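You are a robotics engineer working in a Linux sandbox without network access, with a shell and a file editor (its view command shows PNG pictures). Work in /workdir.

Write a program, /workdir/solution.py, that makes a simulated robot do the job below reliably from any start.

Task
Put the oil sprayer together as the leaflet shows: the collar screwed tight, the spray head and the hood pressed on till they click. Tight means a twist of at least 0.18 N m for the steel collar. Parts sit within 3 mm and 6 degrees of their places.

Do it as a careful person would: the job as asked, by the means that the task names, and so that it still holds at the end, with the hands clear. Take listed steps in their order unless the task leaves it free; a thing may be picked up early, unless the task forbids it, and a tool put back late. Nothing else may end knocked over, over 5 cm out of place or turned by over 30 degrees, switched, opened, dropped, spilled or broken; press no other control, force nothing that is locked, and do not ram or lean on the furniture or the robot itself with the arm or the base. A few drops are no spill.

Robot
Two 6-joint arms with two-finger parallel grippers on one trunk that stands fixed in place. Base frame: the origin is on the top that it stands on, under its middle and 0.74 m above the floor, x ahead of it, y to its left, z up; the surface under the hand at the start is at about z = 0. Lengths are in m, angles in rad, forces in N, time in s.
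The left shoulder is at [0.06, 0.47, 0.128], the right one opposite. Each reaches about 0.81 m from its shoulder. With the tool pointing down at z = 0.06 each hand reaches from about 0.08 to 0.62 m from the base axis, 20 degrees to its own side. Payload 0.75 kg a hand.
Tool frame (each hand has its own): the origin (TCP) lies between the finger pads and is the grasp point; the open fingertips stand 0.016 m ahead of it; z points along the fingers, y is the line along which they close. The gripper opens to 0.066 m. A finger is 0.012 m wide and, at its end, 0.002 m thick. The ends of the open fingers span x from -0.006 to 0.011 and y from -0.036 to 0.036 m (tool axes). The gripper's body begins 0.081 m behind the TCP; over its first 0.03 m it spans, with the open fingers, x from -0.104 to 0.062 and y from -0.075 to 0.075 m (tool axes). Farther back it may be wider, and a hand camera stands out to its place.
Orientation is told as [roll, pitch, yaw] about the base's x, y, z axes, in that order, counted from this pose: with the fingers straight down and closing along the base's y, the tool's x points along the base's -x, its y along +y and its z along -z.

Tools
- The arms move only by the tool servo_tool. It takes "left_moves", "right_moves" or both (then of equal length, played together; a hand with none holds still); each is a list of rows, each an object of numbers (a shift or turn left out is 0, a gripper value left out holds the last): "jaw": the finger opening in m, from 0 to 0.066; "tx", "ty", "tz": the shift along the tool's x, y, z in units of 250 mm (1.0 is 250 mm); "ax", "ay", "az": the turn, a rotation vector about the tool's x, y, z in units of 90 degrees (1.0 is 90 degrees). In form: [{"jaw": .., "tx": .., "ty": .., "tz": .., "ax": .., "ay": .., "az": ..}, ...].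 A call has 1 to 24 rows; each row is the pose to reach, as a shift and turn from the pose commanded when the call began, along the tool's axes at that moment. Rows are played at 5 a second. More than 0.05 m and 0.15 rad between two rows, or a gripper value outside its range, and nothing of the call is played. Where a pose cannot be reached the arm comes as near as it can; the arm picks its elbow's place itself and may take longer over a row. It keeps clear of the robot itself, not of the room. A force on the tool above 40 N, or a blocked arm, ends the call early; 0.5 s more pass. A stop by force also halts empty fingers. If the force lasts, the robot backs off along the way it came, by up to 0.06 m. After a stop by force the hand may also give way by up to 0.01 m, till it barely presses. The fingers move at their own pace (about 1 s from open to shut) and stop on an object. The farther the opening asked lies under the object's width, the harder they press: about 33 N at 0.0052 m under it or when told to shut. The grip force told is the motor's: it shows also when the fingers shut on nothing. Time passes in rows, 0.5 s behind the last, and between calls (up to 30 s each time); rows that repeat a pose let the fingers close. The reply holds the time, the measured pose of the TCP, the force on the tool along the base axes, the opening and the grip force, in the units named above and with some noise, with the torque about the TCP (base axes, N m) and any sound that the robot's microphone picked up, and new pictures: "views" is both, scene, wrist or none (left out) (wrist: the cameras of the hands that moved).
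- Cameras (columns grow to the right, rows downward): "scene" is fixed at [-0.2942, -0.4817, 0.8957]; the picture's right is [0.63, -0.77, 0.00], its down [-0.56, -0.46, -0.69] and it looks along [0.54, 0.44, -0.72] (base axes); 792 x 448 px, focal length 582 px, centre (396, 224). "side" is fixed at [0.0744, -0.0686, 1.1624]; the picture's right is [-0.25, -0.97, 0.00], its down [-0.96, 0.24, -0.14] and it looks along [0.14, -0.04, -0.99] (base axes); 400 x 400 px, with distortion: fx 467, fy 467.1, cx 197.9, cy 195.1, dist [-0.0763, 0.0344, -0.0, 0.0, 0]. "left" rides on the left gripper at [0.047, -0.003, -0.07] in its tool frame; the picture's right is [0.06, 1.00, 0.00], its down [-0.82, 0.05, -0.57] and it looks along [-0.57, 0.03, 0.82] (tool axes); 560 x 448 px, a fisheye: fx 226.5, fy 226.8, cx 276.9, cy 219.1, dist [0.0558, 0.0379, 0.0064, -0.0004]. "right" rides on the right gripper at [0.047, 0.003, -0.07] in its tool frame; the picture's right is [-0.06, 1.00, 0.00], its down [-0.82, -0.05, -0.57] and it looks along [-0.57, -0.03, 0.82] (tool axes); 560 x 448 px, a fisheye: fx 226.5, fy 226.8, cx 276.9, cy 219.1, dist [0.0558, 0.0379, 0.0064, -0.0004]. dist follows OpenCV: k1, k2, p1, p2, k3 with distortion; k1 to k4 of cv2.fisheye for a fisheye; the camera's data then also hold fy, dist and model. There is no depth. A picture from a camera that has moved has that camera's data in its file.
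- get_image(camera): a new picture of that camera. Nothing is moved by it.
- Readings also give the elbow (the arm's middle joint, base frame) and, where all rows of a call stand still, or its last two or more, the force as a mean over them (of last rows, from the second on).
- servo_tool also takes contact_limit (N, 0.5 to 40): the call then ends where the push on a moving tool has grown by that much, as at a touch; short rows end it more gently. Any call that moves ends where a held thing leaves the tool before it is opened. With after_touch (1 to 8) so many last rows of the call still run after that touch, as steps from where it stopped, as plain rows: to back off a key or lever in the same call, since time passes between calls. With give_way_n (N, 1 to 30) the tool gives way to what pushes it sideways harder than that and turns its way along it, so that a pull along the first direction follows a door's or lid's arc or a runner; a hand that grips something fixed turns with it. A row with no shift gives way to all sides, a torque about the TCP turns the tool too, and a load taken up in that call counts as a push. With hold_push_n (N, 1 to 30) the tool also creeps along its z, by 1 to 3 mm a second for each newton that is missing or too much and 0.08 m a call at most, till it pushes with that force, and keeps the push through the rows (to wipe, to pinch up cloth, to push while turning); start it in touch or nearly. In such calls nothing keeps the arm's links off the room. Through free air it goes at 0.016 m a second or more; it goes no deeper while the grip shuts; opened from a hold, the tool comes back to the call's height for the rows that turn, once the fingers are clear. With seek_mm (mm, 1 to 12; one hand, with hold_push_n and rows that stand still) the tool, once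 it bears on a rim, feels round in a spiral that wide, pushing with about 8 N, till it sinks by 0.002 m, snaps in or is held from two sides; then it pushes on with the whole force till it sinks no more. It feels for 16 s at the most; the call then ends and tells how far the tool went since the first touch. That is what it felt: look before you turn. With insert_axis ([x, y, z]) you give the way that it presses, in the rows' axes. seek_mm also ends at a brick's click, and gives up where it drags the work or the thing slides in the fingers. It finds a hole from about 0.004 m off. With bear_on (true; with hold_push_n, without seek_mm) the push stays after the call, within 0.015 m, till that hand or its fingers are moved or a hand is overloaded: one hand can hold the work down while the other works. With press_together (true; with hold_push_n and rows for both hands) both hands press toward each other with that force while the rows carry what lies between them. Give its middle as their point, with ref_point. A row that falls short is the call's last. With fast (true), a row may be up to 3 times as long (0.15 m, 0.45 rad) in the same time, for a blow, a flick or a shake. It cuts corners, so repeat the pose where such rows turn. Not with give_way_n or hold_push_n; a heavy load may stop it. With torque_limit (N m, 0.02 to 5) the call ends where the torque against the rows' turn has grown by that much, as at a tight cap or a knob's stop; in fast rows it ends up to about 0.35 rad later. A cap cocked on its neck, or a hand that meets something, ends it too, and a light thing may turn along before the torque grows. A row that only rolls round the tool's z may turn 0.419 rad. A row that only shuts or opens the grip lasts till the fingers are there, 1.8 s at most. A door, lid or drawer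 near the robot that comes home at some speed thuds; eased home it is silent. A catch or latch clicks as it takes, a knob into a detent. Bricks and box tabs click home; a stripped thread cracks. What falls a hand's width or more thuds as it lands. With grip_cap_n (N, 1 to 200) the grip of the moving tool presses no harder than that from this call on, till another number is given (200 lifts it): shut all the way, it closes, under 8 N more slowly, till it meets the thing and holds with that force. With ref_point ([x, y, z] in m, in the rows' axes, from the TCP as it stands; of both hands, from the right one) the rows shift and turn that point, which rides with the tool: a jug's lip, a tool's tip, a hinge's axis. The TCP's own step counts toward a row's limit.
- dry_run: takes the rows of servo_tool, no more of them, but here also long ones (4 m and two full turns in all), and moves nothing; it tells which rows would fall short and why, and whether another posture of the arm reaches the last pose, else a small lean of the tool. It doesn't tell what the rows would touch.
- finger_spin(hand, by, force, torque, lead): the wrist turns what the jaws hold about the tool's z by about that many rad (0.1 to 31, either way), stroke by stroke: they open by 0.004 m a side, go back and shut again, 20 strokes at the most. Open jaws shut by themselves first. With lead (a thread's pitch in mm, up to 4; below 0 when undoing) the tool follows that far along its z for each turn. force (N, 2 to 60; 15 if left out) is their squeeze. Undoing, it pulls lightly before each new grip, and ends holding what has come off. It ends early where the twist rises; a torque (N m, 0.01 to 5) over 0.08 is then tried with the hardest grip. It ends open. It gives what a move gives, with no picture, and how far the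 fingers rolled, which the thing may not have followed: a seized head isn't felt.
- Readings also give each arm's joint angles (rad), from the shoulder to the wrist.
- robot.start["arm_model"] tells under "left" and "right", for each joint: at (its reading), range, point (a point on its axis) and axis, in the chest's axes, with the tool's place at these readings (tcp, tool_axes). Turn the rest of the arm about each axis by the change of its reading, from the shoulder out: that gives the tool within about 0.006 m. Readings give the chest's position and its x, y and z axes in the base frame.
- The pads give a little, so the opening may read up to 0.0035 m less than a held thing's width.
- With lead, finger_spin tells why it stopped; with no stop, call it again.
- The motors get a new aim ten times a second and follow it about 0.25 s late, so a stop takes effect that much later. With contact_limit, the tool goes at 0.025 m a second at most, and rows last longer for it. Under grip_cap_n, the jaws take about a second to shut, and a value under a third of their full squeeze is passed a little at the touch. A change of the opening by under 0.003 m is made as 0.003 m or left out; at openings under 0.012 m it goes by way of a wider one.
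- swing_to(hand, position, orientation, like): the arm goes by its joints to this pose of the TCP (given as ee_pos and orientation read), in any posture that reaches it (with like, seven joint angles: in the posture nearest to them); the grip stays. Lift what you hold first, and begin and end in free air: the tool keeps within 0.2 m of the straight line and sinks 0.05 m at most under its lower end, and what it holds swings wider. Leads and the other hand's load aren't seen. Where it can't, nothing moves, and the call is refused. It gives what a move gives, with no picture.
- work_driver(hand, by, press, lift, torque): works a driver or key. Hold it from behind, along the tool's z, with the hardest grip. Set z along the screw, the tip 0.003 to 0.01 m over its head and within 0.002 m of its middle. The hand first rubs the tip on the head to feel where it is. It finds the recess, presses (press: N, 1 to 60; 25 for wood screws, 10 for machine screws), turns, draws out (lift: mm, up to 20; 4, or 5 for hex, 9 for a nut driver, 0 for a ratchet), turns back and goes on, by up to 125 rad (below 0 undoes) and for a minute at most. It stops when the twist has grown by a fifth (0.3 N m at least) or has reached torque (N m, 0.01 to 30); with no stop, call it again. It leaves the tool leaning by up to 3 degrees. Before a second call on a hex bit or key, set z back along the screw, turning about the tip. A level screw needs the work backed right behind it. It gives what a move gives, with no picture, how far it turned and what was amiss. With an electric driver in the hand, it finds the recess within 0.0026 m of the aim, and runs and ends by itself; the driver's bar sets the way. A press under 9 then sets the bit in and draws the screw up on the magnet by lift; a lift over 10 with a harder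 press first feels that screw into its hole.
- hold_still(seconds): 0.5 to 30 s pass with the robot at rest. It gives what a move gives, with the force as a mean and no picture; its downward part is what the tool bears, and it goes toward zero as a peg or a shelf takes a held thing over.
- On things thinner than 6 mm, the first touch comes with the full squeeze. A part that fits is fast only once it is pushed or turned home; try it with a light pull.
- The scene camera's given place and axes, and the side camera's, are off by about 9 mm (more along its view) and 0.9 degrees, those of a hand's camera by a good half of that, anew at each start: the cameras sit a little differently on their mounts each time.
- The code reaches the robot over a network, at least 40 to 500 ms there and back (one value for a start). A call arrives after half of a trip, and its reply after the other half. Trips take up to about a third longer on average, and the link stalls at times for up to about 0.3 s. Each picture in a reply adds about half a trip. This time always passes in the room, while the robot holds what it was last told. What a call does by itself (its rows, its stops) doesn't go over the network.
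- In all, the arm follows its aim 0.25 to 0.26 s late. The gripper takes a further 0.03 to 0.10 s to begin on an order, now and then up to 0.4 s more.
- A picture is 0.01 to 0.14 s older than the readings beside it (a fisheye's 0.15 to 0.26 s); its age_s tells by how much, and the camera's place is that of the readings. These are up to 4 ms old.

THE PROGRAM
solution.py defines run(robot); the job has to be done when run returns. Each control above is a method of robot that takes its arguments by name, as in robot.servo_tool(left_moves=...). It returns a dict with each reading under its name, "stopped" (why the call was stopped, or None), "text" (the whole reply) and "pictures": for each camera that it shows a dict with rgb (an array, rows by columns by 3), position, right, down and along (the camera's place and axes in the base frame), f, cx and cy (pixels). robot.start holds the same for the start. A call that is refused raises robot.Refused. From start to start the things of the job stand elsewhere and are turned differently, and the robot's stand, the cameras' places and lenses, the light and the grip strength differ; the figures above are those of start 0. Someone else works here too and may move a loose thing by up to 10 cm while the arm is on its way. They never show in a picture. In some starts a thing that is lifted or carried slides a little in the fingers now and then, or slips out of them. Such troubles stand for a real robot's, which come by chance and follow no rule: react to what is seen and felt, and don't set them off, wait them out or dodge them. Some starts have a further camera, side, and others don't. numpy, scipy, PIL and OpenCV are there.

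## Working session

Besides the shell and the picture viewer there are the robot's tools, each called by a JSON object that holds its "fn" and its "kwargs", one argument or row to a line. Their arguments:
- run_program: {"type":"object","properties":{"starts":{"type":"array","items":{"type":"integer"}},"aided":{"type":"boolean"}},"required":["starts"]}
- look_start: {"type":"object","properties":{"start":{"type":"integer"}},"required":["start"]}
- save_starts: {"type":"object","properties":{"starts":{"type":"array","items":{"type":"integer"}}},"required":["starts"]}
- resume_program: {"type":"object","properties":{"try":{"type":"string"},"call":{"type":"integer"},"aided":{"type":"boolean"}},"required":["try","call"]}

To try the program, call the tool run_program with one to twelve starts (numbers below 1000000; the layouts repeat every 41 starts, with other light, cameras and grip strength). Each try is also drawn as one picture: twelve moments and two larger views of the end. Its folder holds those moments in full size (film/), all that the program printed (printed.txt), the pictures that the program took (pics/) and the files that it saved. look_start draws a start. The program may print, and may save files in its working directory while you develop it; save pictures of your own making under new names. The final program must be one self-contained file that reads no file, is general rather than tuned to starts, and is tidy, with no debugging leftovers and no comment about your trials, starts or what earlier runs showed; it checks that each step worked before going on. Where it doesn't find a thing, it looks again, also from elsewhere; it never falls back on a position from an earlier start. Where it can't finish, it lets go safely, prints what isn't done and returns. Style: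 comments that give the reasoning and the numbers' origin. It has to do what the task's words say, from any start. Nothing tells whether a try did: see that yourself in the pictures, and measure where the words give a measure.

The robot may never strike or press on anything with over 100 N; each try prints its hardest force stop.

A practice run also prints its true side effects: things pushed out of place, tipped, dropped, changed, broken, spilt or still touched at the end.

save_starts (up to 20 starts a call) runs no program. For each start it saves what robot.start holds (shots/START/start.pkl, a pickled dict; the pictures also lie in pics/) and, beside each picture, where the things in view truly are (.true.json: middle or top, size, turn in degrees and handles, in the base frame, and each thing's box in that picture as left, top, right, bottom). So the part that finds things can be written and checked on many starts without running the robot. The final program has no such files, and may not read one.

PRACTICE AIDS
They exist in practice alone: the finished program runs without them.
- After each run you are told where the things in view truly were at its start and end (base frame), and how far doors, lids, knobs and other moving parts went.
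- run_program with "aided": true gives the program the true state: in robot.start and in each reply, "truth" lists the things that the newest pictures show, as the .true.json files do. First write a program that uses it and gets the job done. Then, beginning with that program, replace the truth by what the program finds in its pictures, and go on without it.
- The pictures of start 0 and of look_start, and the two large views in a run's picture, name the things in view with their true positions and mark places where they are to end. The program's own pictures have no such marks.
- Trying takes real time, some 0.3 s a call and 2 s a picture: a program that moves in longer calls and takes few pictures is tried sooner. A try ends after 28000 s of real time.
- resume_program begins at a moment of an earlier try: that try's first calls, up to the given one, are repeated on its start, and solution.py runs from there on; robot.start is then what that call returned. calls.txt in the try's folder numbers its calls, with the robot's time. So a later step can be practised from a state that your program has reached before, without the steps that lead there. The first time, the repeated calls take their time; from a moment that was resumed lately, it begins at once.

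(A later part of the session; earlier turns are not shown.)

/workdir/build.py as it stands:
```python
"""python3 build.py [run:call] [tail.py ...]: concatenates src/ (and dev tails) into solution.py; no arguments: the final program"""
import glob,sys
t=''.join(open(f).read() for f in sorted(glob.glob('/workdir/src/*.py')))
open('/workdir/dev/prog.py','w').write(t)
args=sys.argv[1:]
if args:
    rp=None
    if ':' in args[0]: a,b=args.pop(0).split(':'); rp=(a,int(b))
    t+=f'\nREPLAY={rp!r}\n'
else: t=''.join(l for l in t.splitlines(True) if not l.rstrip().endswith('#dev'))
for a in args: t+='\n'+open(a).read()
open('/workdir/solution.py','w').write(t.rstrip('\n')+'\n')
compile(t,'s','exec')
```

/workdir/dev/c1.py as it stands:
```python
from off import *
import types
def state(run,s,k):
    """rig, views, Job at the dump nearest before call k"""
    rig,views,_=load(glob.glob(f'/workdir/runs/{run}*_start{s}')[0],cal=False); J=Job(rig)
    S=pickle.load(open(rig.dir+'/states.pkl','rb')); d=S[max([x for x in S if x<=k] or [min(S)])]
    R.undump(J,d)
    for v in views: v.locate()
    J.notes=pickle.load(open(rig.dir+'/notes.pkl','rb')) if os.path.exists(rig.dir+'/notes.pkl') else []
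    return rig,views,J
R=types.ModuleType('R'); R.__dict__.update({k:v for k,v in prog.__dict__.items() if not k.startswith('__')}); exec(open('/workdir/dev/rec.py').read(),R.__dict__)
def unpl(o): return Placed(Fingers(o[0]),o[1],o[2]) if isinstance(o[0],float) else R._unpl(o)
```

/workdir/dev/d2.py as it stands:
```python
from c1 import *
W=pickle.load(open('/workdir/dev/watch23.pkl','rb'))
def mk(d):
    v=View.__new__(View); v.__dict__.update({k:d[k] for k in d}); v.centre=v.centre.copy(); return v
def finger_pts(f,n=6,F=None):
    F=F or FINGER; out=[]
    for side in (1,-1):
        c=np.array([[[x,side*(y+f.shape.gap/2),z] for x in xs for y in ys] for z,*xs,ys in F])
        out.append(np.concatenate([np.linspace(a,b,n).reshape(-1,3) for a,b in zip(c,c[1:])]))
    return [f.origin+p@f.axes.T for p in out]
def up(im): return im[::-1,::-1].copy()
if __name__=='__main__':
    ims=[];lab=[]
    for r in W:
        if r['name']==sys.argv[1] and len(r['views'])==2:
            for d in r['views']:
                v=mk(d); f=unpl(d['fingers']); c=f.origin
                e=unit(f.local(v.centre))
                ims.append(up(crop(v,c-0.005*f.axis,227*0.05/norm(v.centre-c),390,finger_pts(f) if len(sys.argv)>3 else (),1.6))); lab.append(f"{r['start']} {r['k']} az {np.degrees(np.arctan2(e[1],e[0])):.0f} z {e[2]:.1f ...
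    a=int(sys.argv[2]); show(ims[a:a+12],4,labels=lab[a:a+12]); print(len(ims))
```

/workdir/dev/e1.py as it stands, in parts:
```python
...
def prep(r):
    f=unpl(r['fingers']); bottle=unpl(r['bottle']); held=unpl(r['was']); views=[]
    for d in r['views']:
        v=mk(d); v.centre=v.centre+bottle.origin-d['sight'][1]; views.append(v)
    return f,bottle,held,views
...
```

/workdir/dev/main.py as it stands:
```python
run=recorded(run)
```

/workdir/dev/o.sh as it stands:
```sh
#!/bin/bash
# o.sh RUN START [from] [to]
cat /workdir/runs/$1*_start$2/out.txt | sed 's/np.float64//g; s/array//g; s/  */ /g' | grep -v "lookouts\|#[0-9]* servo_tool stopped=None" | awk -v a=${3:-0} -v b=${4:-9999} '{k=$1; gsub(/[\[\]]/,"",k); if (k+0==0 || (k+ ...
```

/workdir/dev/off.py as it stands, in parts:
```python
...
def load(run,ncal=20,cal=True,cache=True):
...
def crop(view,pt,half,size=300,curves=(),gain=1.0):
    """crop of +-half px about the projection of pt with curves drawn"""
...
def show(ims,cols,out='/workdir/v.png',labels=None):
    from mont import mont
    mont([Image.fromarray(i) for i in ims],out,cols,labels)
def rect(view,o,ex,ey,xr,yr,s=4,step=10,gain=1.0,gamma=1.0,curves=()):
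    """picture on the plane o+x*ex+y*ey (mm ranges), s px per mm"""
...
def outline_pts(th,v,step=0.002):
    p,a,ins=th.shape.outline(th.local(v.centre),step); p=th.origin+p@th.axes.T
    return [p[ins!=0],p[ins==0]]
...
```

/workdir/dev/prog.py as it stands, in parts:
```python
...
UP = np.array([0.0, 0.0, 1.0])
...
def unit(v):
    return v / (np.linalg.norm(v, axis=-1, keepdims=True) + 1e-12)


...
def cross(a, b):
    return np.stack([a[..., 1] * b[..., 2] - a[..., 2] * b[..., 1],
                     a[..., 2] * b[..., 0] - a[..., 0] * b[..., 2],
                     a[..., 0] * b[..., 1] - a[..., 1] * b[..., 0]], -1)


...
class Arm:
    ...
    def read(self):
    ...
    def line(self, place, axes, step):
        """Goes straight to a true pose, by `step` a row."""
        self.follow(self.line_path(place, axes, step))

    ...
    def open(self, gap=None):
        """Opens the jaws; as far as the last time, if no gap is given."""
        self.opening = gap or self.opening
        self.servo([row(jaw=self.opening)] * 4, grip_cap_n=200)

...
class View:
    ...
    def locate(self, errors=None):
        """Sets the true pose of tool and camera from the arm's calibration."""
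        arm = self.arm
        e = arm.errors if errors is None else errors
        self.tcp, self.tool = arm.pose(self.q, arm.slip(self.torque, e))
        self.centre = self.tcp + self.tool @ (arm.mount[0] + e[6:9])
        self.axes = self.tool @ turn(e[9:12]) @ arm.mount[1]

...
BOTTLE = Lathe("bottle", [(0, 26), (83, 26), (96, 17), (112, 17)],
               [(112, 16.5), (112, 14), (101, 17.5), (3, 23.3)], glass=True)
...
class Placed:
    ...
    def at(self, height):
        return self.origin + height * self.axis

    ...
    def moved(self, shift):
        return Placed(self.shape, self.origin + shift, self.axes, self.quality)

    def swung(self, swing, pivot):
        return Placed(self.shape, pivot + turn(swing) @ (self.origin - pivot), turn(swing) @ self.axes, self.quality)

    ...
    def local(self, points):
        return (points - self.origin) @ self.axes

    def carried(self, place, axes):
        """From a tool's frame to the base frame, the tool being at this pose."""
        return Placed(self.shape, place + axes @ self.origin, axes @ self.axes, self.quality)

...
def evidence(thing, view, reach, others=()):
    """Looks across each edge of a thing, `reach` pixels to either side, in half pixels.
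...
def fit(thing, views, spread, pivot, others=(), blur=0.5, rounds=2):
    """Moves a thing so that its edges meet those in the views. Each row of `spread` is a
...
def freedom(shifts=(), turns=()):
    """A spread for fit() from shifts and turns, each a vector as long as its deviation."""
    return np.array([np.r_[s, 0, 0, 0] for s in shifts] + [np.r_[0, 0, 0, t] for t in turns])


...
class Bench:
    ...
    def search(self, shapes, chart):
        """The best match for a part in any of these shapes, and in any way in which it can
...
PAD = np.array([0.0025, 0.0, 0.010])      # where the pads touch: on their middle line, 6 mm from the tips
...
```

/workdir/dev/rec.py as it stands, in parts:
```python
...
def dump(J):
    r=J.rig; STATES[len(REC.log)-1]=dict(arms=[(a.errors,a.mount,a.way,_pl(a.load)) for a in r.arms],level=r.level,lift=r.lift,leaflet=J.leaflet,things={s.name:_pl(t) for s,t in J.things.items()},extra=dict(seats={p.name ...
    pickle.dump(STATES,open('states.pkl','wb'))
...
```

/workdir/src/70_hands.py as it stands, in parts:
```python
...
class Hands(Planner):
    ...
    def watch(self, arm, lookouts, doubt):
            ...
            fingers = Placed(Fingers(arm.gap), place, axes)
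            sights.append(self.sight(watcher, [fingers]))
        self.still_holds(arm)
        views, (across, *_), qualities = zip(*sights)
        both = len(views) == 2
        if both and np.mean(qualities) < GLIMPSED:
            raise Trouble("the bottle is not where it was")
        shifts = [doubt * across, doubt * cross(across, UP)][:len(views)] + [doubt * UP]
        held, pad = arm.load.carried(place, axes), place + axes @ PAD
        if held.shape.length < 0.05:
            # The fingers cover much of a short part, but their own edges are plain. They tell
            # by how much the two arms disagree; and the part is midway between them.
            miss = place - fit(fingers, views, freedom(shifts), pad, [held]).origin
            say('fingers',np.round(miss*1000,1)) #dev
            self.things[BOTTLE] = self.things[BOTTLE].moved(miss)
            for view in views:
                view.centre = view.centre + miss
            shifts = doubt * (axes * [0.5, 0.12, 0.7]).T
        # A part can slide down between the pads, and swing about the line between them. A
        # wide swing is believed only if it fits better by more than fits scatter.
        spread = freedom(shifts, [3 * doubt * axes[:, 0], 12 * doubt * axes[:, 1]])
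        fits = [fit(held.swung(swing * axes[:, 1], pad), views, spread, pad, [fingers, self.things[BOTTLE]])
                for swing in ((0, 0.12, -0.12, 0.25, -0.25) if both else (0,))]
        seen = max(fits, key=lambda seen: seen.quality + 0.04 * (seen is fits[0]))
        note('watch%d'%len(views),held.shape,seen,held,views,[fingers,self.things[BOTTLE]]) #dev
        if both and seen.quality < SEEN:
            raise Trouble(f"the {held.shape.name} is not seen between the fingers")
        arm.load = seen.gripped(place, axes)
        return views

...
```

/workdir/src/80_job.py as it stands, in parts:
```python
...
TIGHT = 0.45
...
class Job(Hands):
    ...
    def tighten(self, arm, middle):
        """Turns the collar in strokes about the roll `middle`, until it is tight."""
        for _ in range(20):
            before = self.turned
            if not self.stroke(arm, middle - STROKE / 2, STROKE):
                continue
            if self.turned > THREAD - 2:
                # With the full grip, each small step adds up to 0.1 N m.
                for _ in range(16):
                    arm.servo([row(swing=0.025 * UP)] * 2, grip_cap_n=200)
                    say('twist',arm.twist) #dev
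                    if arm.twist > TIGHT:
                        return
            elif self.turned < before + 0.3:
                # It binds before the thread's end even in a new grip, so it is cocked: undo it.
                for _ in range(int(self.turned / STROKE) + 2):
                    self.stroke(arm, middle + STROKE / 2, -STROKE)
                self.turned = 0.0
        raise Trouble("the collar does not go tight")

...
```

```bash
cd /workdir && cat > dev/sum.py <<'E'
import sys,glob,re
for d in sorted(glob.glob(f'/workdir/runs/{sys.argv[1]}_start*')):
    L=open(d+'/out.txt').read().splitlines(); out=[]; cur=None; n={}
    for l in L:
        m=re.search(r'\] mount (\w+)',l)
        if m: cur=m[1]; out.append('\n   '+cur+':')
        if 'TROUBLE' in l: out.append('\n   !'+l[:90])
        m=re.search(r'watch2 .* q ([\d.]+) (\[.*\]) tilt ([\d.]+)',l)
        if m: out.append(f'w{m[1]}/{m[3]}')
        m=re.search(r'neck q (\S+) (\[.*\])',l)
        if m: out.append('neck'+m[1]+re.sub(r'\s+',',',m[2].replace('[ ','[')))
        m=re.search(r'\] off (\S+)',l)
        if m: out.append('off'+m[1])
        m=re.search(r'lower (\S+) \[(.*?)\] \[(.*?)\]',l)
        if m:
            z=float(m[2].split()[2])-1000*float(m[1]); f=[float(x) for x in m[3].split()]
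            out.append('L%+.0f'%z+('(%.0fN)'%sum(x*x for x in f)**.5 if sum(x*x for x in f)>200 else ''))
        m=re.search(r'\] press (\d+) (\w+) \[(.*?)\]',l)
        if m: out.append(f'P{m[1]}{m[2][0]}@{m[3].split()[2]}')
        if 'settle failed' in l: out.append('sf')
        m=re.search(r'stroke turned (\S+).*True',l)
        if m: out.append('stop@'+m[1])
        m=re.search(r'\] twist (\S+)',l)
        if m: out.append('t'+m[1])
    q=[float(x) for x in re.findall(r'sight bottle q (\S+)','\n'.join(L))]
    print(d[-8:],'min sight',sorted(q)[:3],'over',re.findall(r'over bottle q (\S+)','\n'.join(L)),*out)
E
python3 dev/sum.py 026
```

```text
start107 min sight [0.08, 0.12, 0.12] over ['0.15'] 
   filter: w0.16/0.9 sf off1.3 L-2(17N) L+0 
   pump: w0.22/1.6 off0.4 L-1 L-0 L+0 
   collar: 
   ![131] TROUBLE the collar is not where it was 
   collar: w0.21/0.1 neck0.12[-0.3,0.8,-0.,] off0.3 L-4 L-2 L+2 stop@12.77 t0.11 t0.27 t0.29 t0.34 t0.37 t0.42 t0.5 
   spray: w0.19/1.8 off0.1 L+2 L+1 P12T@135.4 
   hood: w0.20/0.4 off0.5 sf L-1(19N) L+2(20N) P12T@119.6
start112 min sight [0.08, 0.09, 0.12] over ['0.08'] 
   filter: w0.18/1.4 off0.6 L+2(16N) L+0 
   pump: w0.19/2.3 off1.2 sf L-1 L+1 L-1 
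   collar: w0.18/1.2 neck0.18[-0.,-0.4,0.,] off0.7 L+0 L-0 L+3 stop@12.65 t0.22 t0.29 t0.34 t0.39 t0.52 
   spray: w0.36/0.9 off0.4 L+1(15N) P12T@136.7 
   hood: w0.31/0.4 off1.3 L-0 L+2 L+0(17N) P12T@121.2
start113 min sight [0.08, 0.13, 0.14] over ['0.15'] 
   filter: w0.18/0.3 sf off1.0 L+0 L+2(14N) 
   pump: sf w0.18/0.7 off0.4 L+2 sf L+2 L-1 
   collar: w0.18/2.0 neck0.15[-0.,-0.,0.] off0.1 L-1 L-3 stop@12.73 t0.25 t0.36 t0.43 t0.44 t0.43 t0.41 t0.5 
   spray: w0.13/0.1 off0.6 L+0 P12T@134.9 
   hood: w0.36/0.7 off0.7 L-1 sf L+1 P12T@119.6
start114 min sight [0.09, 0.12, 0.12] over ['0.11'] 
   filter: w0.22/0.1 off0.8 L+0 L+0 
   pump: w0.24/0.2 sf off0.5 L+0 L-1 L+2 
   collar: w0.16/1.0 neck0.17[-0.3,0.2,0.,] off0.4 L-2 sf L+1 L-1(17N) stop@12.70 t0.12 t0.2 t0.24 t0.29 t0.38 t0.31 t0.43 t0.43 t0.42 t0.47 
   spray: w0.21/0.2 off0.8 sf L+2 L+1(15N) P12T@135.1 
   hood: w0.33/0.6 off1.0 L+1 sf L-0(15N) P12T@120.8
start118 min sight [0.09, 0.11, 0.11] over ['0.13'] 
   filter: w0.19/0.7 off0.2 L+1 L+1 
   pump: w0.24/0.9 sf off0.5 L+0 L-1 L+1 
   collar: w0.20/1.0 neck0.12[-0.4,-1.2,0.,] sf off0.7 L+1 L+0 L+1 sf stop@12.79 t0.12 t0.3 t0.34 t0.4 t0.42 t0.47 
   spray: w0.30/1.1 off0.9 L-0 P12T@135.3 
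   hood: w0.17/0.9 off0.6 L-2 L+2 P12T@120.3
start119 min sight [0.09, 0.1, 0.13] over ['0.14'] 
   filter: w0.14/1.0 off0.5 L-1 L+3 
   pump: w0.24/0.3 off0.3 sf L-1 L+2 L-2 
   collar: w0.19/3.1 neck0.08[-0.3,-0.5,0.,] off0.3 L+1 L-2 L+1 stop@12.64 t0.16 t0.21 t0.35 t0.37 t0.38 t0.45 t0.43 t0.47 
   spray: w0.19/2.1 off0.1 sf L+2 L+1 P12T@135.3 
   hood: w0.30/0.7 off0.2 L-1 sf L-2(16N) P12T@120.3
start120 min sight [0.12, 0.12, 0.13] over ['0.17'] 
   filter: w0.19/0.3 off0.9 L+2 L-0 
   pump: w0.16/9.6 off1.8 L+1 L-4 L+2 
   collar: w0.17/2.1 neck0.20[0.4,0.1,0.,] off0.4 L-2 L+0 L+2 stop@12.62 t0.09 t0.21 t0.27 t0.31 t0.42 t0.37 t0.39 t0.35 t0.34 t0.27 t0.25 t0.23 t0.11 t0.17 t0.11 t0.24 stop@12.67 t0.12 t0.42 t0.44 t0.48 
   spray: w0.28/1.4 off0.3 L+0 P12T@134.5 
   hood: w0.38/0.6 off0.4 L-2(19N) L+1 P12T@121.7
start121 min sight [0.09, 0.09, 0.09] over ['0.13', '0.13'] 
   filter: w0.15/0.6 off2.0 sf L+5 w0.18/0.6 off1.6 L+6 w0.17/0.3 off0.7 L+7(19N) w0.15/0.8 sf off1.0 sf L+8 
   ![138] TROUBLE the filter tube does not go in 
   filter: w0.15/2.4 sf off1.0 sf L-0 L+0 
   pump: w0.19/1.8 off0.1 L+0 L-1 L+2 
   collar: w0.19/3.1 neck0.14[-0.4,0.3,0.,] off1.5 sf L+3 L+2 L+6 w0.23/11.9 neck0.11[0.,0.6,0.,] off0.7 L-2 L+4 L+8(17N) w0.23/11.3 neck0.14[-0.3,0.6,0.,] sf off0.3 sf L-1 L+6 w0.17/1.1 neck0.13[0.,0.3,0.,] sf off1.1 L-1 L+1 L+2 stop@12.63 t0.16 t0.3 t0.28 t0.39 t0.48 
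   spray: 
   ![391] TROUBLE the spray head is not where it was 
   spray: w0.29/2.4 off0.2 L+0 P12T@135.7 
   hood: w0.29/4.1 off0.7 sf L+0 L+2 P12T@122.9
```

```bash
cd /workdir && W=150 dev/o.sh 026 120 150 205; cat dev/c3.py
```

```text
[150] holds right p [217.2 -4.1 84.9] gap 50.0
[153] down bottle q 0.15 [-1.9 1.2 0.4] tilt 0.0
[155] down bottle q 0.15 [-0. 0.5 0.5] tilt 0.0
[159] stroke turned 2.39 twist 0.07 gap 42.2 [212.1539 0.4974 140.0197] False
[162] stroke turned 4.77 twist 0.09 gap 42.9 [212.3666 0.7654 138.8311] False
[165] stroke turned 7.16 twist 0.08 gap 41.8 [212.452 0.5767 138.0194] False
[168] stroke turned 9.55 twist 0.1 gap 43.3 [212.5532 0.4418 137.5343] False
[171] stroke turned 11.94 twist 0.05 gap 41.8 [212.5477 0.5846 136.7223] False
[174] #174 servo_tool stopped=stopped in row 8 (left hand): the torque grew by the amount asked; the commanded pose is now the measured one {}
[174] stroke turned 12.62 twist -0.22 gap 42.9 [212.9497 0.3615 135.8342] True
[175] twist 0.09
[176] twist 0.21
[177] twist 0.27
[178] twist 0.31
[179] twist 0.42
[180] twist 0.37
[181] twist 0.39
[182] twist 0.35
[183] twist 0.34
[184] twist 0.27
[185] twist 0.25
[186] twist 0.23
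[187] twist 0.11
[188] twist 0.17
[189] twist 0.11
[190] twist 0.24
[193] #193 servo_tool stopped=stopped in row 3 (left hand): the torque grew by the amount asked; the commanded pose is now the measured one {}
[193] stroke turned 12.67 twist -0.24 gap 42.2 [212.5533 0.3668 136.2186] True
[194] twist 0.12
[195] twist 0.42
[196] twist 0.44
[197] twist 0.48
[203] mount spray head cost 2.2 right 0.0125 [ 0.1736 0. -0.9848]
"""c3.py RUN START:call[,call] ... : draws the held part's fits noted at these calls, upright"""
from c1 import *
ims=[];lab=[]
for a in sys.argv[2:]:
    s,ks=a.split(':'); rig,views,J=state(sys.argv[1],s,999)
    for k in map(int,ks.split(',')):
        for kk,tag,name,seen,was,others,n in J.notes:
            if kk==k and tag.startswith('watch'):
                th=unpl(seen); b=unpl(others[1])
                for v in [v for v in views if v.k<=k][-max(n,1):]:
                    v.locate(); v.free
                    sg=[x for x in J.notes if x[0]==v.k and x[1]=='sight'][0]; v.centre=v.centre+sg[4][1]-sg[3][1]
                    ims.append(crop(v,th.origin,227*0.04/norm(v.centre-th.origin),390,[np.concatenate(outline_pts(th,v,0.003)),np.concatenate(outline_pts(b,v,0.003))],1.3)[::-1,::-1].copy()); lab.append(f'{s} {k} {tag} {name[:6]} {th.quality:.2f}')
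show(ims,4,labels=lab)
```

```bash
cd /workdir/dev && python3 c3.py 026 121:85,88,100,103,114,117,124,130
```

```text
(no output)
```

View /workdir/v.png

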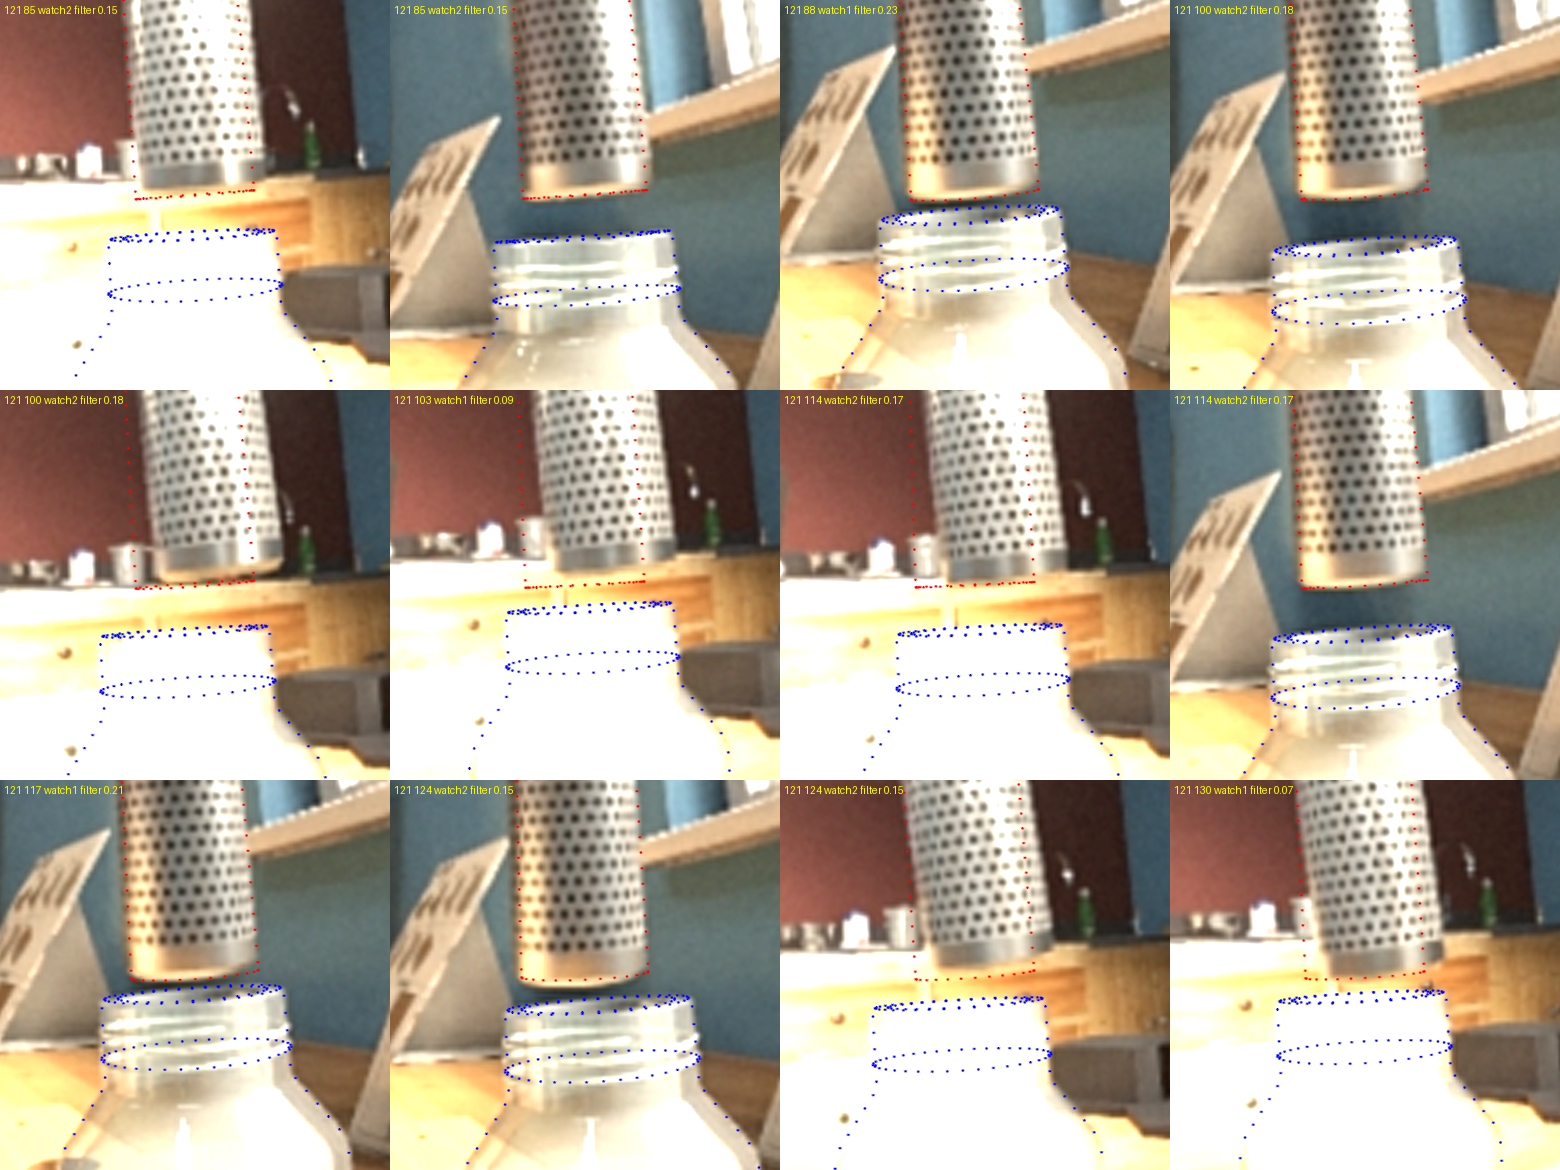

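```bash
cd /workdir/dev && cat > e10.py <<'E'
"""collects the watches of a run into a small file"""
from c1 import *
import gc
run=sys.argv[1]; out=[]
for d in sorted(glob.glob(f'/workdir/runs/{run}_start*')):
    s=int(d.split('start')[-1])
    if not os.path.exists(d+'/log.pkl'): continue
    rig,views,J=state(run,s,9999)
    for kk,tag,name,seen,was,others,n in J.notes:
        if not tag.startswith('watch'): continue
        vs=[]
        for v in [v for v in views if v.k<=kk][-n:]:
            v.locate(); sg=[x for x in J.notes if x[0]==v.k and x[1]=='sight'][0]
            vs.append(dict(k=v.k,rgb=v.rgb,focal=v.focal,middle=v.middle,dist=v.dist,gap=v.gap,tcp=v.tcp,tool=v.tool,centre=v.centre,axes=v.axes,sight=sg[3]))
        out.append(dict(start=s,k=kk,name=name,seen=seen,was=was,fingers=others[0],bottle=sg[4],views=vs))
    del rig,views,J; gc.collect()
pickle.dump(out,open(f'watch{int(run)}.pkl','wb')); print(len(out))
E
python3 e10.py 026; cat > e11.py <<'E'
from e1 import *
W=pickle.load(open('watch26.pkl','rb')); ims=[]
for k in (100,114):
    r=[r for r in W if r['start']==121 and r['k']==k][0]
    f,b,held,views=prep(r); seen=unpl(r['seen'])
    for v in views:
        ac=cross(unit((b.origin-v.centre)*[1,1,0]),UP)
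        print(k,'lat',[ '%.2f'%fit(seen.moved(ac*d/1000),[v],freedom([1e-5*ac,0.002*UP]),seen.middle,[f,b]).quality for d in range(-7,8)])
        s=fit(seen,[v],freedom([0.003*ac,0.003*UP],[0.02*cross(ac,UP)]),seen.at(0.087),[f,b]); print('   alone %.2f'%s.quality,'foot',(s.origin-seen.origin)@ac*1000,'top',(s.at(0.094)-seen.at(0.094))@ac*1000,'up',(s.origin-seen.origin)[2]*1000)
        ims.append(up(crop(v,seen.at(0.035),130,390,[np.concatenate(outline_pts(seen,v,0.004)),np.concatenate(outline_pts(s,v,0.004)),np.concatenate(outline_pts(f,v,0.004))])))
show(ims,4)
E
python3 e11.py
```

```text
94
100 lat ['0.08', '0.05', '0.01', '-0.02', '-0.03', '0.05', '0.19', '0.23', '0.12', '0.01', '-0.02', '-0.01', '0.08', '0.07', '-0.01']
   alone 0.24 foot 0.04435158529816574 top -0.36794831850348525 up 0.21624954351179282
100 lat ['0.04', '0.05', '0.06', '0.06', '0.06', '0.06', '0.09', '0.13', '0.10', '0.06', '0.11', '0.15', '0.08', '0.07', '0.04']
   alone 0.16 foot 3.493688883282724 top 4.068518279448692 up -0.09793356765797068
114 lat ['0.01', '0.02', '0.02', '0.02', '0.03', '0.04', '0.07', '0.11', '0.07', '0.04', '0.10', '0.12', '0.05', '0.05', '0.05']
   alone 0.13 foot 3.7265253183356872 top 3.6439905062207494 up -0.023879515790053985
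114 lat ['0.10', '0.07', '0.04', '0.04', '-0.03', '0.02', '0.16', '0.21', '0.11', '0.05', '0.06', '-0.02', '-0.02', '0.02', '0.04']
   alone 0.21 foot -0.023288514280241153 top -0.010967819834250943 up 0.004573024202064735
```

View /workdir/v.png

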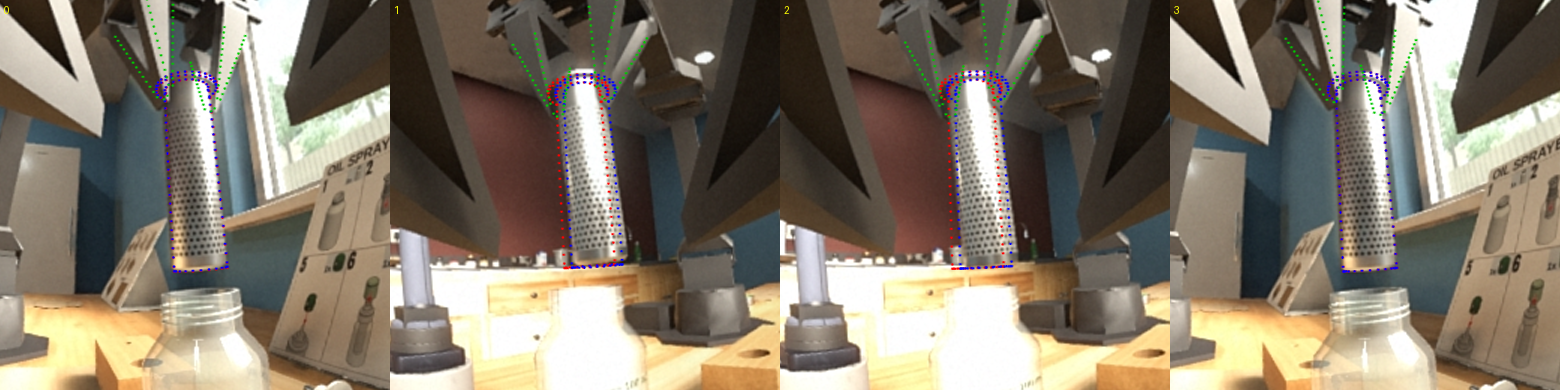

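```bash
cd /workdir/dev && cat > e12.py <<'E'
from e1 import *
W=pickle.load(open('watch26.pkl','rb')); ims=[]
r=[r for r in W if r['start']==121 and r['k']==114][0]
f,b,held,views=prep(r); seen=unpl(r['seen'])
for v in views:
    ac=cross(unit((b.origin-v.centre)*[1,1,0]),UP)
    ims.append(rect(v,seen.origin,ac,-seen.axis,(-25,25),(-100,10),s=7,step=0))
    for x in (-12,12): cv2.line(ims[-1],((25+x)*7,0),((25+x)*7,770),(255,0,0),1)
    pts,acr,found=evidence(seen,v,14,[f,b]); h=seen.local(pts)[:,2]; lat=(pts-seen.origin)@ac
    img=np.zeros((770,350),'f4'); wall=(h>0.001)&(h<0.091)
    for p,a,fo,hh,l in zip(pts[wall],acr[wall],found[wall],h[wall],lat[wall]):
        x=(l+np.arange(-28,29)/2/(a@ac))*1000; y=int((100-hh*1000)*7)
        for xx,val in zip(x,fo): cv2.rectangle(img,(int((xx+25)*7)-1,y-6),(int((xx+25)*7)+1,y+6),float(val),-1)
    im=cv2.cvtColor(np.clip(img*255+60,0,255).astype('u1'),cv2.COLOR_GRAY2RGB)
    for x in (-12,12): cv2.line(im,((25+x)*7,0),((25+x)*7,770),(255,0,0),1)
    ims.append(im); print(len(pts),wall.sum())
show(ims,4)
E
python3 e12.py
```

```text
162 79
148 76
```

View /workdir/v.png

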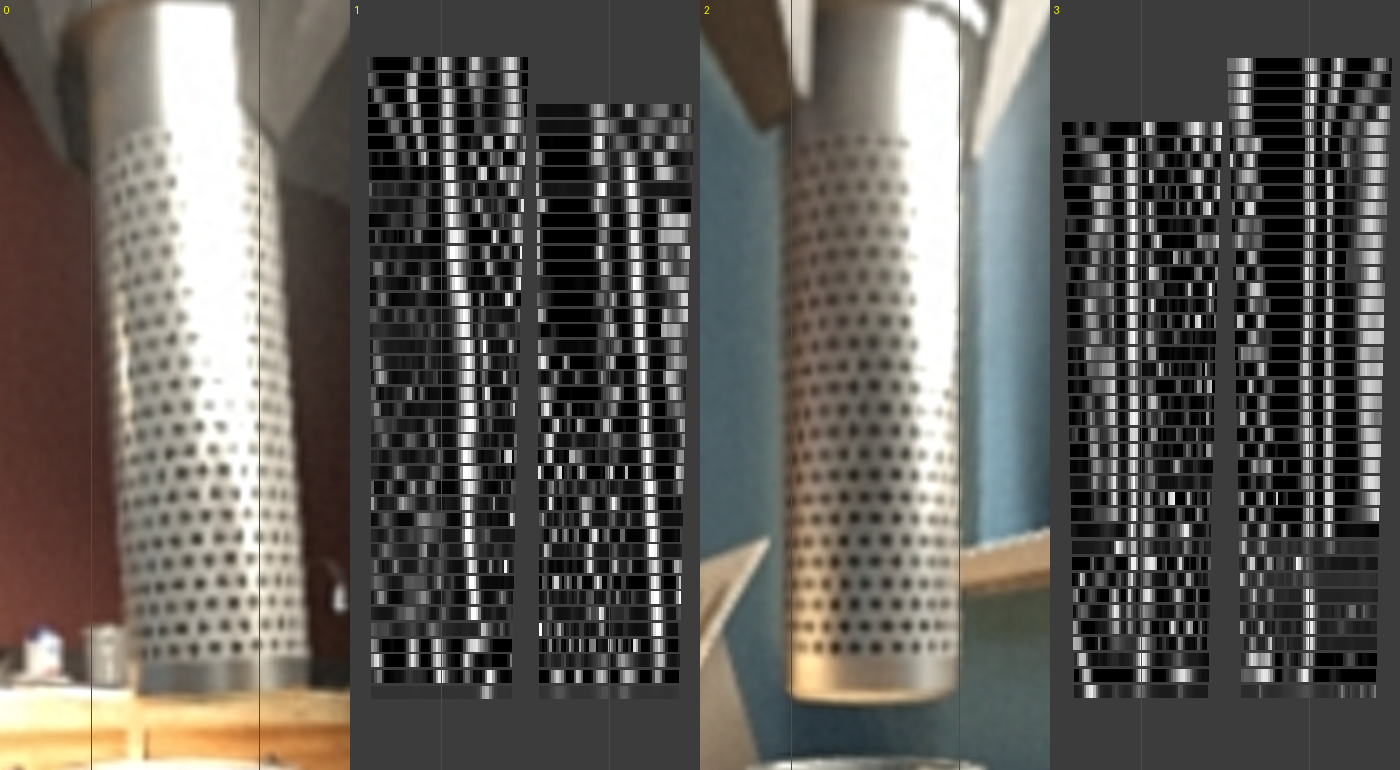

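```bash
cd /workdir && W=130 dev/o.sh 026 121 257 345 | grep -v sight; cd dev; python3 c3.py 026 121:$(grep "watch. collar" ../runs/026_start121/out.txt | sed 's/^\[\([0-9]*\)\].*/\1/' | paste -sd,)
```

```text
[257] mount collar cost 2.0 right 0.0135 [ 0.342 0. -0.9397]
[263] down collar q 0.29 [ 1.8 -0.2 0.2] tilt 0.0
[265] down collar q 0.28 [-0.2 -0.1 -0.5] tilt 0.0
[268] gripped right p [248.7 -77.5 34.6] gap 43.0
[277] fingers [-0.8 -0.6 2.3]
[277] watch2 collar q 0.19 [-0. 0. 1.4] tilt 3.1
[277] neck q 0.14 [-0.4 0.3 0. ]
[280] fingers [ 0.1 0.2 -0.5]
[280] watch1 collar q 0.25 [ 0.7 -0.5 -0.1] tilt 0.7
[280] off 1.5
[285] settle failed [ 1.1535 0.4877 1.6141 -6.8193 -0.5151 -1.3637]
[285] poised [ 0.4 -0.3 146.1]
[286] lower 0.136 [ -0.4 1.6 139.4] [3.8 8.6 2.6]
[288] poised [ -0.1 0.7 120.5]
[289] lower 0.109 [ 0.4 1.5 110.8] [-1. -0.3 -0.7]
[290] lower 0.104 [ 0.3 1.4 110.5] [ 6.2 10. 7.7]
[296] fingers [ 0.1 -0.8 -0.7]
[296] watch2 collar q 0.23 [ 2.8 -1.8 0.7] tilt 11.9
[296] neck q 0.11 [0. 0.6 0. ]
[299] fingers [ 0.6 -0.1 0.3]
[299] watch1 collar q 0.13 [-0.6 0.3 1.3] tilt 0.2
[299] off 0.7
[300] poised [ -0.2 0.5 148.9]
[301] lower 0.136 [ -0.6 0.1 133.9] [-2.4 -4.3 -3.2]
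[302] poised [ -0.1 0.8 121.2]
[303] lower 0.109 [ -0.7 1.7 112.8] [4.5 6.8 3.1]
[304] lower 0.104 [ -0.7 1.8 111.8] [ 7.4 11.5 10.5]
[310] fingers [-0.2 0.8 0.5]
[310] watch2 collar q 0.23 [ 1.9 -0.9 0.1] tilt 11.3
[310] neck q 0.14 [-0.3 0.6 0. ]
[315] settle failed [ 0.1384 0.1736 -1.9413 -13.1587 17.8233 17.3356]
[316] fingers [-0.2 -0.3 -0.1]
[316] watch1 collar q 0.23 [ 0.1 -0.1 1.1] tilt 1.8
[316] off 0.3
[321] settle failed [ -0.0068 -0.7154 -1.1284 -14.0404 8.3942 15.8499]
[321] poised [ -0.1 0.6 148.9]
[322] lower 0.136 [ 0.5 -0.8 134.9] [-0.3 -0.6 -0.9]
[323] poised [ -0.1 0.5 121.6]
[324] lower 0.109 [ -1.4 1.4 115.5] [4.6 4.9 4.1]
[330] fingers [ 0.9 -0.6 -0.3]
[330] watch2 collar q 0.17 [ 0.2 -0.2 -1.5] tilt 1.1
[330] neck q 0.13 [0. 0.3 0. ]
[335] settle failed [-0.314 -0.3086 -1.9092 -7.125 5.8512 4.1094]
[336] fingers [-0.1 0. -0.1]
[336] watch1 collar q 0.12 [ 0.6 -0.4 1.8] tilt 1.1
[336] off 1.1
[338] poised [ -0.2 -0.6 148. ]
[339] lower 0.136 [ -0.1 -0.2 135.4] [-6.5 -8.4 -3.5]
[340] poised [ -0.1 0.2 120.2]
[341] lower 0.109 [ 0.1 -0.3 109.6] [3.5 5.2 0.4]
[342] lower 0.104 [ 0.1 1. 105.9] [-4.7 -4.1 -1.6]
[345] screw cost 2.9 left [0.2374 0.0058 0.0842] [ 0.3619 0.9308 -0.0508]
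```

View /workdir/v.png

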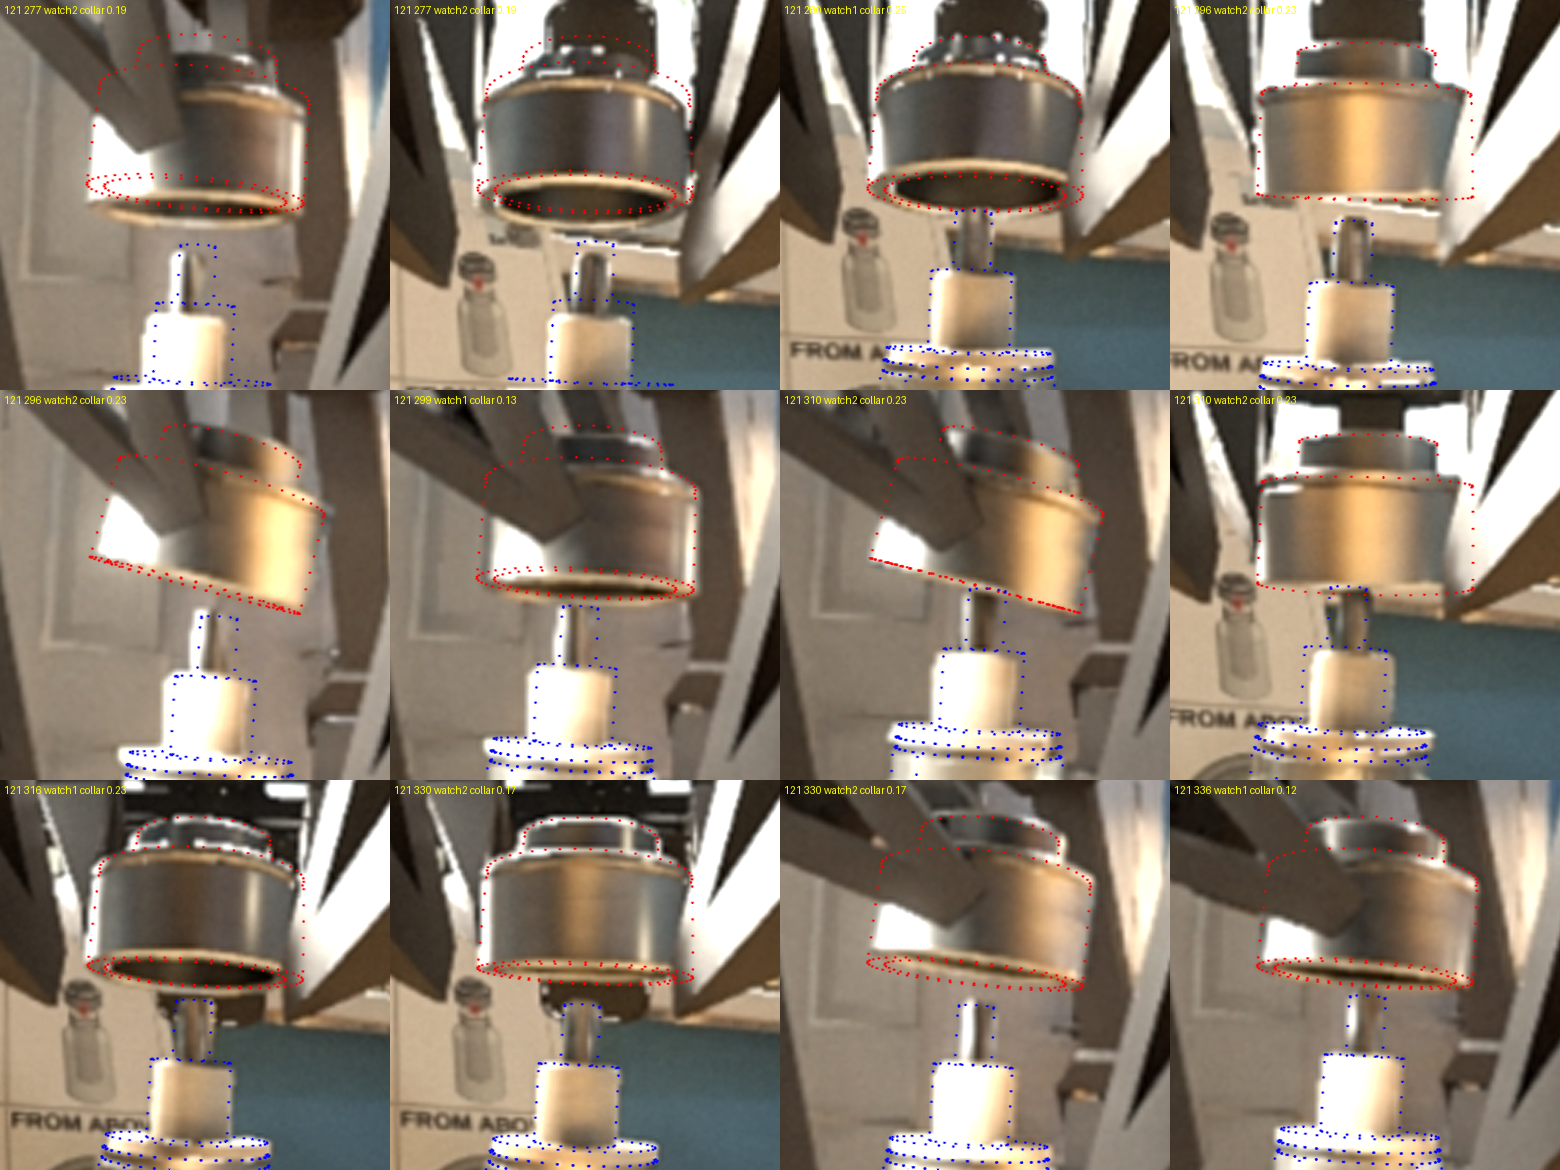

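```bash
cd /workdir && python3 - <<'E'
p='src/70_hands.py'; s=open(p).read()
s=s.replace('''        held, pad = arm.load.carried(place, axes), place + axes @ PAD
        if held.shape.length < 0.05:''','''        # A part can slide between the pads and swing about the line between them. A long one
        # is held by a narrow rim or hub, so it can lean toward a pad as well.
        turns = [12 * doubt * axes[:, 0], 12 * doubt * axes[:, 1]]
        held, pad = arm.load.carried(place, axes), place + axes @ PAD
        if held.shape.length < 0.05:''')
s=s.replace('''            shifts = doubt * (axes * [0.5, 0.12, 0.7]).T
        # A part can slide down between the pads, and swing about the line between them. A
        # wide swing is believed only if it fits better by more than fits scatter.
        spread = freedom(shifts, [3 * doubt * axes[:, 0], 12 * doubt * axes[:, 1]])
        fits = [fit(held.swung(swing * axes[:, 1], pad), views, spread, pad, [fingers, self.things[BOTTLE]])
''','''            shifts, turns[0] = doubt * (axes * [0.5, 0.12, 0.7]).T, turns[0] / 4
        # A wide swing is believed only if it fits better by more than fits scatter.
        fits = [fit(held.swung(swing * axes[:, 1], pad), views, freedom(shifts, turns), pad, [fingers, self.things[BOTTLE]])
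''')
open(p,'w').write(s)
p='src/80_job.py'; s=open(p).read()
s=s.replace('''        for _ in range(20):
            before = self.turned
''','''        enough = TIGHT
        for _ in range(20):
            before = self.turned
''')
s=s.replace('''                    if arm.twist > TIGHT:
                        return
''','''                    if arm.twist > enough:
                        return
                # The pads have slipped with the full grip, so less will do in the next one.
                enough = 0.8 * TIGHT
''')
open(p,'w').write(s)
E
python3 build.py dev/rec.py dev/main.py; cat > dev/e13.py <<'E'
from e1 import *
for fn in ('watch23.pkl','watch26.pkl'):
  for r in pickle.load(open(fn,'rb')):
    if len(r['views'])!=2 or r['name'] not in('filter tube','pump'): continue
    f,b,held,views=prep(r); axes=f.axes; pad=f.origin+axes@PAD; res=[]
    for tx in (0.009,0.036):
        fits=[fit(held.swung(sw*axes[:,1],pad),views,freedom(0.003*np.eye(3),[tx*axes[:,0],0.036*axes[:,1]]),pad,[f,b]) for sw in (0,0.12,-0.12,0.25,-0.25)]
        res.append(max(fits,key=lambda s:s.quality+0.04*(s is fits[0])))
    print(r['start'],r['k'],r['name'][:4],'%.2f -> %.2f'%(res[0].quality,res[1].quality),'foot moves',np.round((res[1].origin-res[0].origin)*1000,1),'x tilt %.1f'%np.degrees(cross(held.axis,res[1].axis)@axes[:,0]))
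E
cd dev; python3 e13.py
```

```text
106 81 filt 0.15 -> 0.15 foot moves [ 0. -0. -0.] x tilt 0.1
106 109 pump 0.19 -> 0.19 foot moves [-0.   0.2 -0.1] x tilt 0.2
107 86 filt 0.17 -> 0.17 foot moves [-0.  -0.2 -0. ] x tilt -0.2
107 113 pump 0.18 -> 0.19 foot moves [ 0.7 -1.8 -0. ] x tilt 0.6
108 83 filt 0.17 -> 0.17 foot moves [0.1 0.1 0.1] x tilt -0.2
108 91 filt 0.19 -> 0.18 foot moves [-0.1  0.   0. ] x tilt 0.3
108 169 pump 0.27 -> 0.27 foot moves [-0. -0.  0.] x tilt 0.0
109 80 filt 0.16 -> 0.17 foot moves [ 1.1 -1.9  0.2] x tilt 1.6
109 115 pump 0.24 -> 0.24 foot moves [ 0.1 -0.1  0.1] x tilt 0.3
110 65 filt 0.19 -> 0.19 foot moves [ 0.2 -0.1 -0.3] x tilt -0.3
110 95 pump 0.24 -> 0.24 foot moves [-0.  -0.1  0. ] x tilt 0.0
111 138 filt 0.18 -> 0.17 foot moves [-0.3  0.  -0. ] x tilt 0.4
111 167 pump 0.25 -> 0.25 foot moves [-0.1  0.4  0.1] x tilt -0.2
112 83 filt 0.17 -> 0.18 foot moves [-0.3  0.2 -0. ] x tilt -1.2
112 116 pump 0.18 -> 0.18 foot moves [-0.1 -0.1  0.1] x tilt -0.2
114 79 filt 0.21 -> 0.21 foot moves [ 0.3  0.1 -0. ] x tilt -0.3
114 88 filt 0.18 -> 0.18 foot moves [ 0.  -0.2  0. ] x tilt 0.2
114 121 pump 0.20 -> 0.20 foot moves [ 0.1  0.1 -0.3] x tilt -0.0
115 66 filt 0.13 -> 0.16 foot moves [-0.1  0.7 -0.2] x tilt -1.6
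115 95 pump 0.23 -> 0.23 foot moves [-0.  0.  0.] x tilt -0.0
116 86 filt 0.17 -> 0.17 foot moves [-0.  -0.4  0. ] x tilt 0.8
116 99 filt 0.13 -> 0.14 foot moves [-2.   4.3 -0.1] x tilt 0.6
116 109 filt 0.16 -> 0.15 foot moves [ 1.1 -2.5  3.6] x tilt 2.0
116 181 pump 0.15 -> 0.16 foot moves [ 0.1 -0.3  0.3] x tilt -0.3
117 85 filt 0.14 -> 0.15 foot moves [ 0.2 -0.   0. ] x tilt -0.2
117 119 pump 0.18 -> 0.18 foot moves [-0.  0. -0.] x tilt 0.0
107 81 filt 0.16 -> 0.17 foot moves [0.3 0.1 0.1] x tilt -0.8
107 114 pump 0.22 -> 0.22 foot moves [ 0. -0.  0.] x tilt 0.1
112 79 filt 0.18 -> 0.18 foot moves [-0.1  0.1 -0. ] x tilt -0.3
112 106 pump 0.19 -> 0.19 foot moves [ 0.  -0.  -0.1] x tilt -0.0
113 84 filt 0.18 -> 0.18 foot moves [-0.3 -0.3 -0.4] x tilt 0.9
113 126 pump 0.18 -> 0.19 foot moves [ 0.  -0.4  0.2] x tilt -0.2
114 81 filt 0.22 -> 0.22 foot moves [-0.5 -0.2  0. ] x tilt 0.2
114 114 pump 0.24 -> 0.24 foot moves [ 0.1  0.  -0.1] x tilt -0.0
118 81 filt 0.19 -> 0.19 foot moves [ 0.  -0.1 -0. ] x tilt 0.1
118 109 pump 0.25 -> 0.24 foot moves [ 0.  0. -0.] x tilt -0.0
119 81 filt 0.13 -> 0.14 foot moves [0.1 0.1 0. ] x tilt -0.4
119 115 pump 0.24 -> 0.25 foot moves [-0.4  0.1 -0.1] x tilt 0.1
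120 65 filt 0.20 -> 0.20 foot moves [0.2 0.  0. ] x tilt 0.5
120 98 pump 0.16 -> 0.16 foot moves [ 0.5  1.8 -0.2] x tilt -0.4
121 85 filt 0.15 -> 0.17 foot moves [2.5 2.1 0.5] x tilt -2.4
121 100 filt 0.18 -> 0.20 foot moves [2.1 3.9 0.6] x tilt -2.4
121 114 filt 0.17 -> 0.23 foot moves [1.7 4.1 0.8] x tilt -2.9
121 124 filt 0.15 -> 0.17 foot moves [ 0.8  1.6 -0.2] x tilt -1.9
121 207 filt 0.15 -> 0.18 foot moves [1.5 2.7 0.4] x tilt -3.2
121 245 pump 0.19 -> 0.19 foot moves [ 0.1 -0.1  0.2] x tilt -0.1
```

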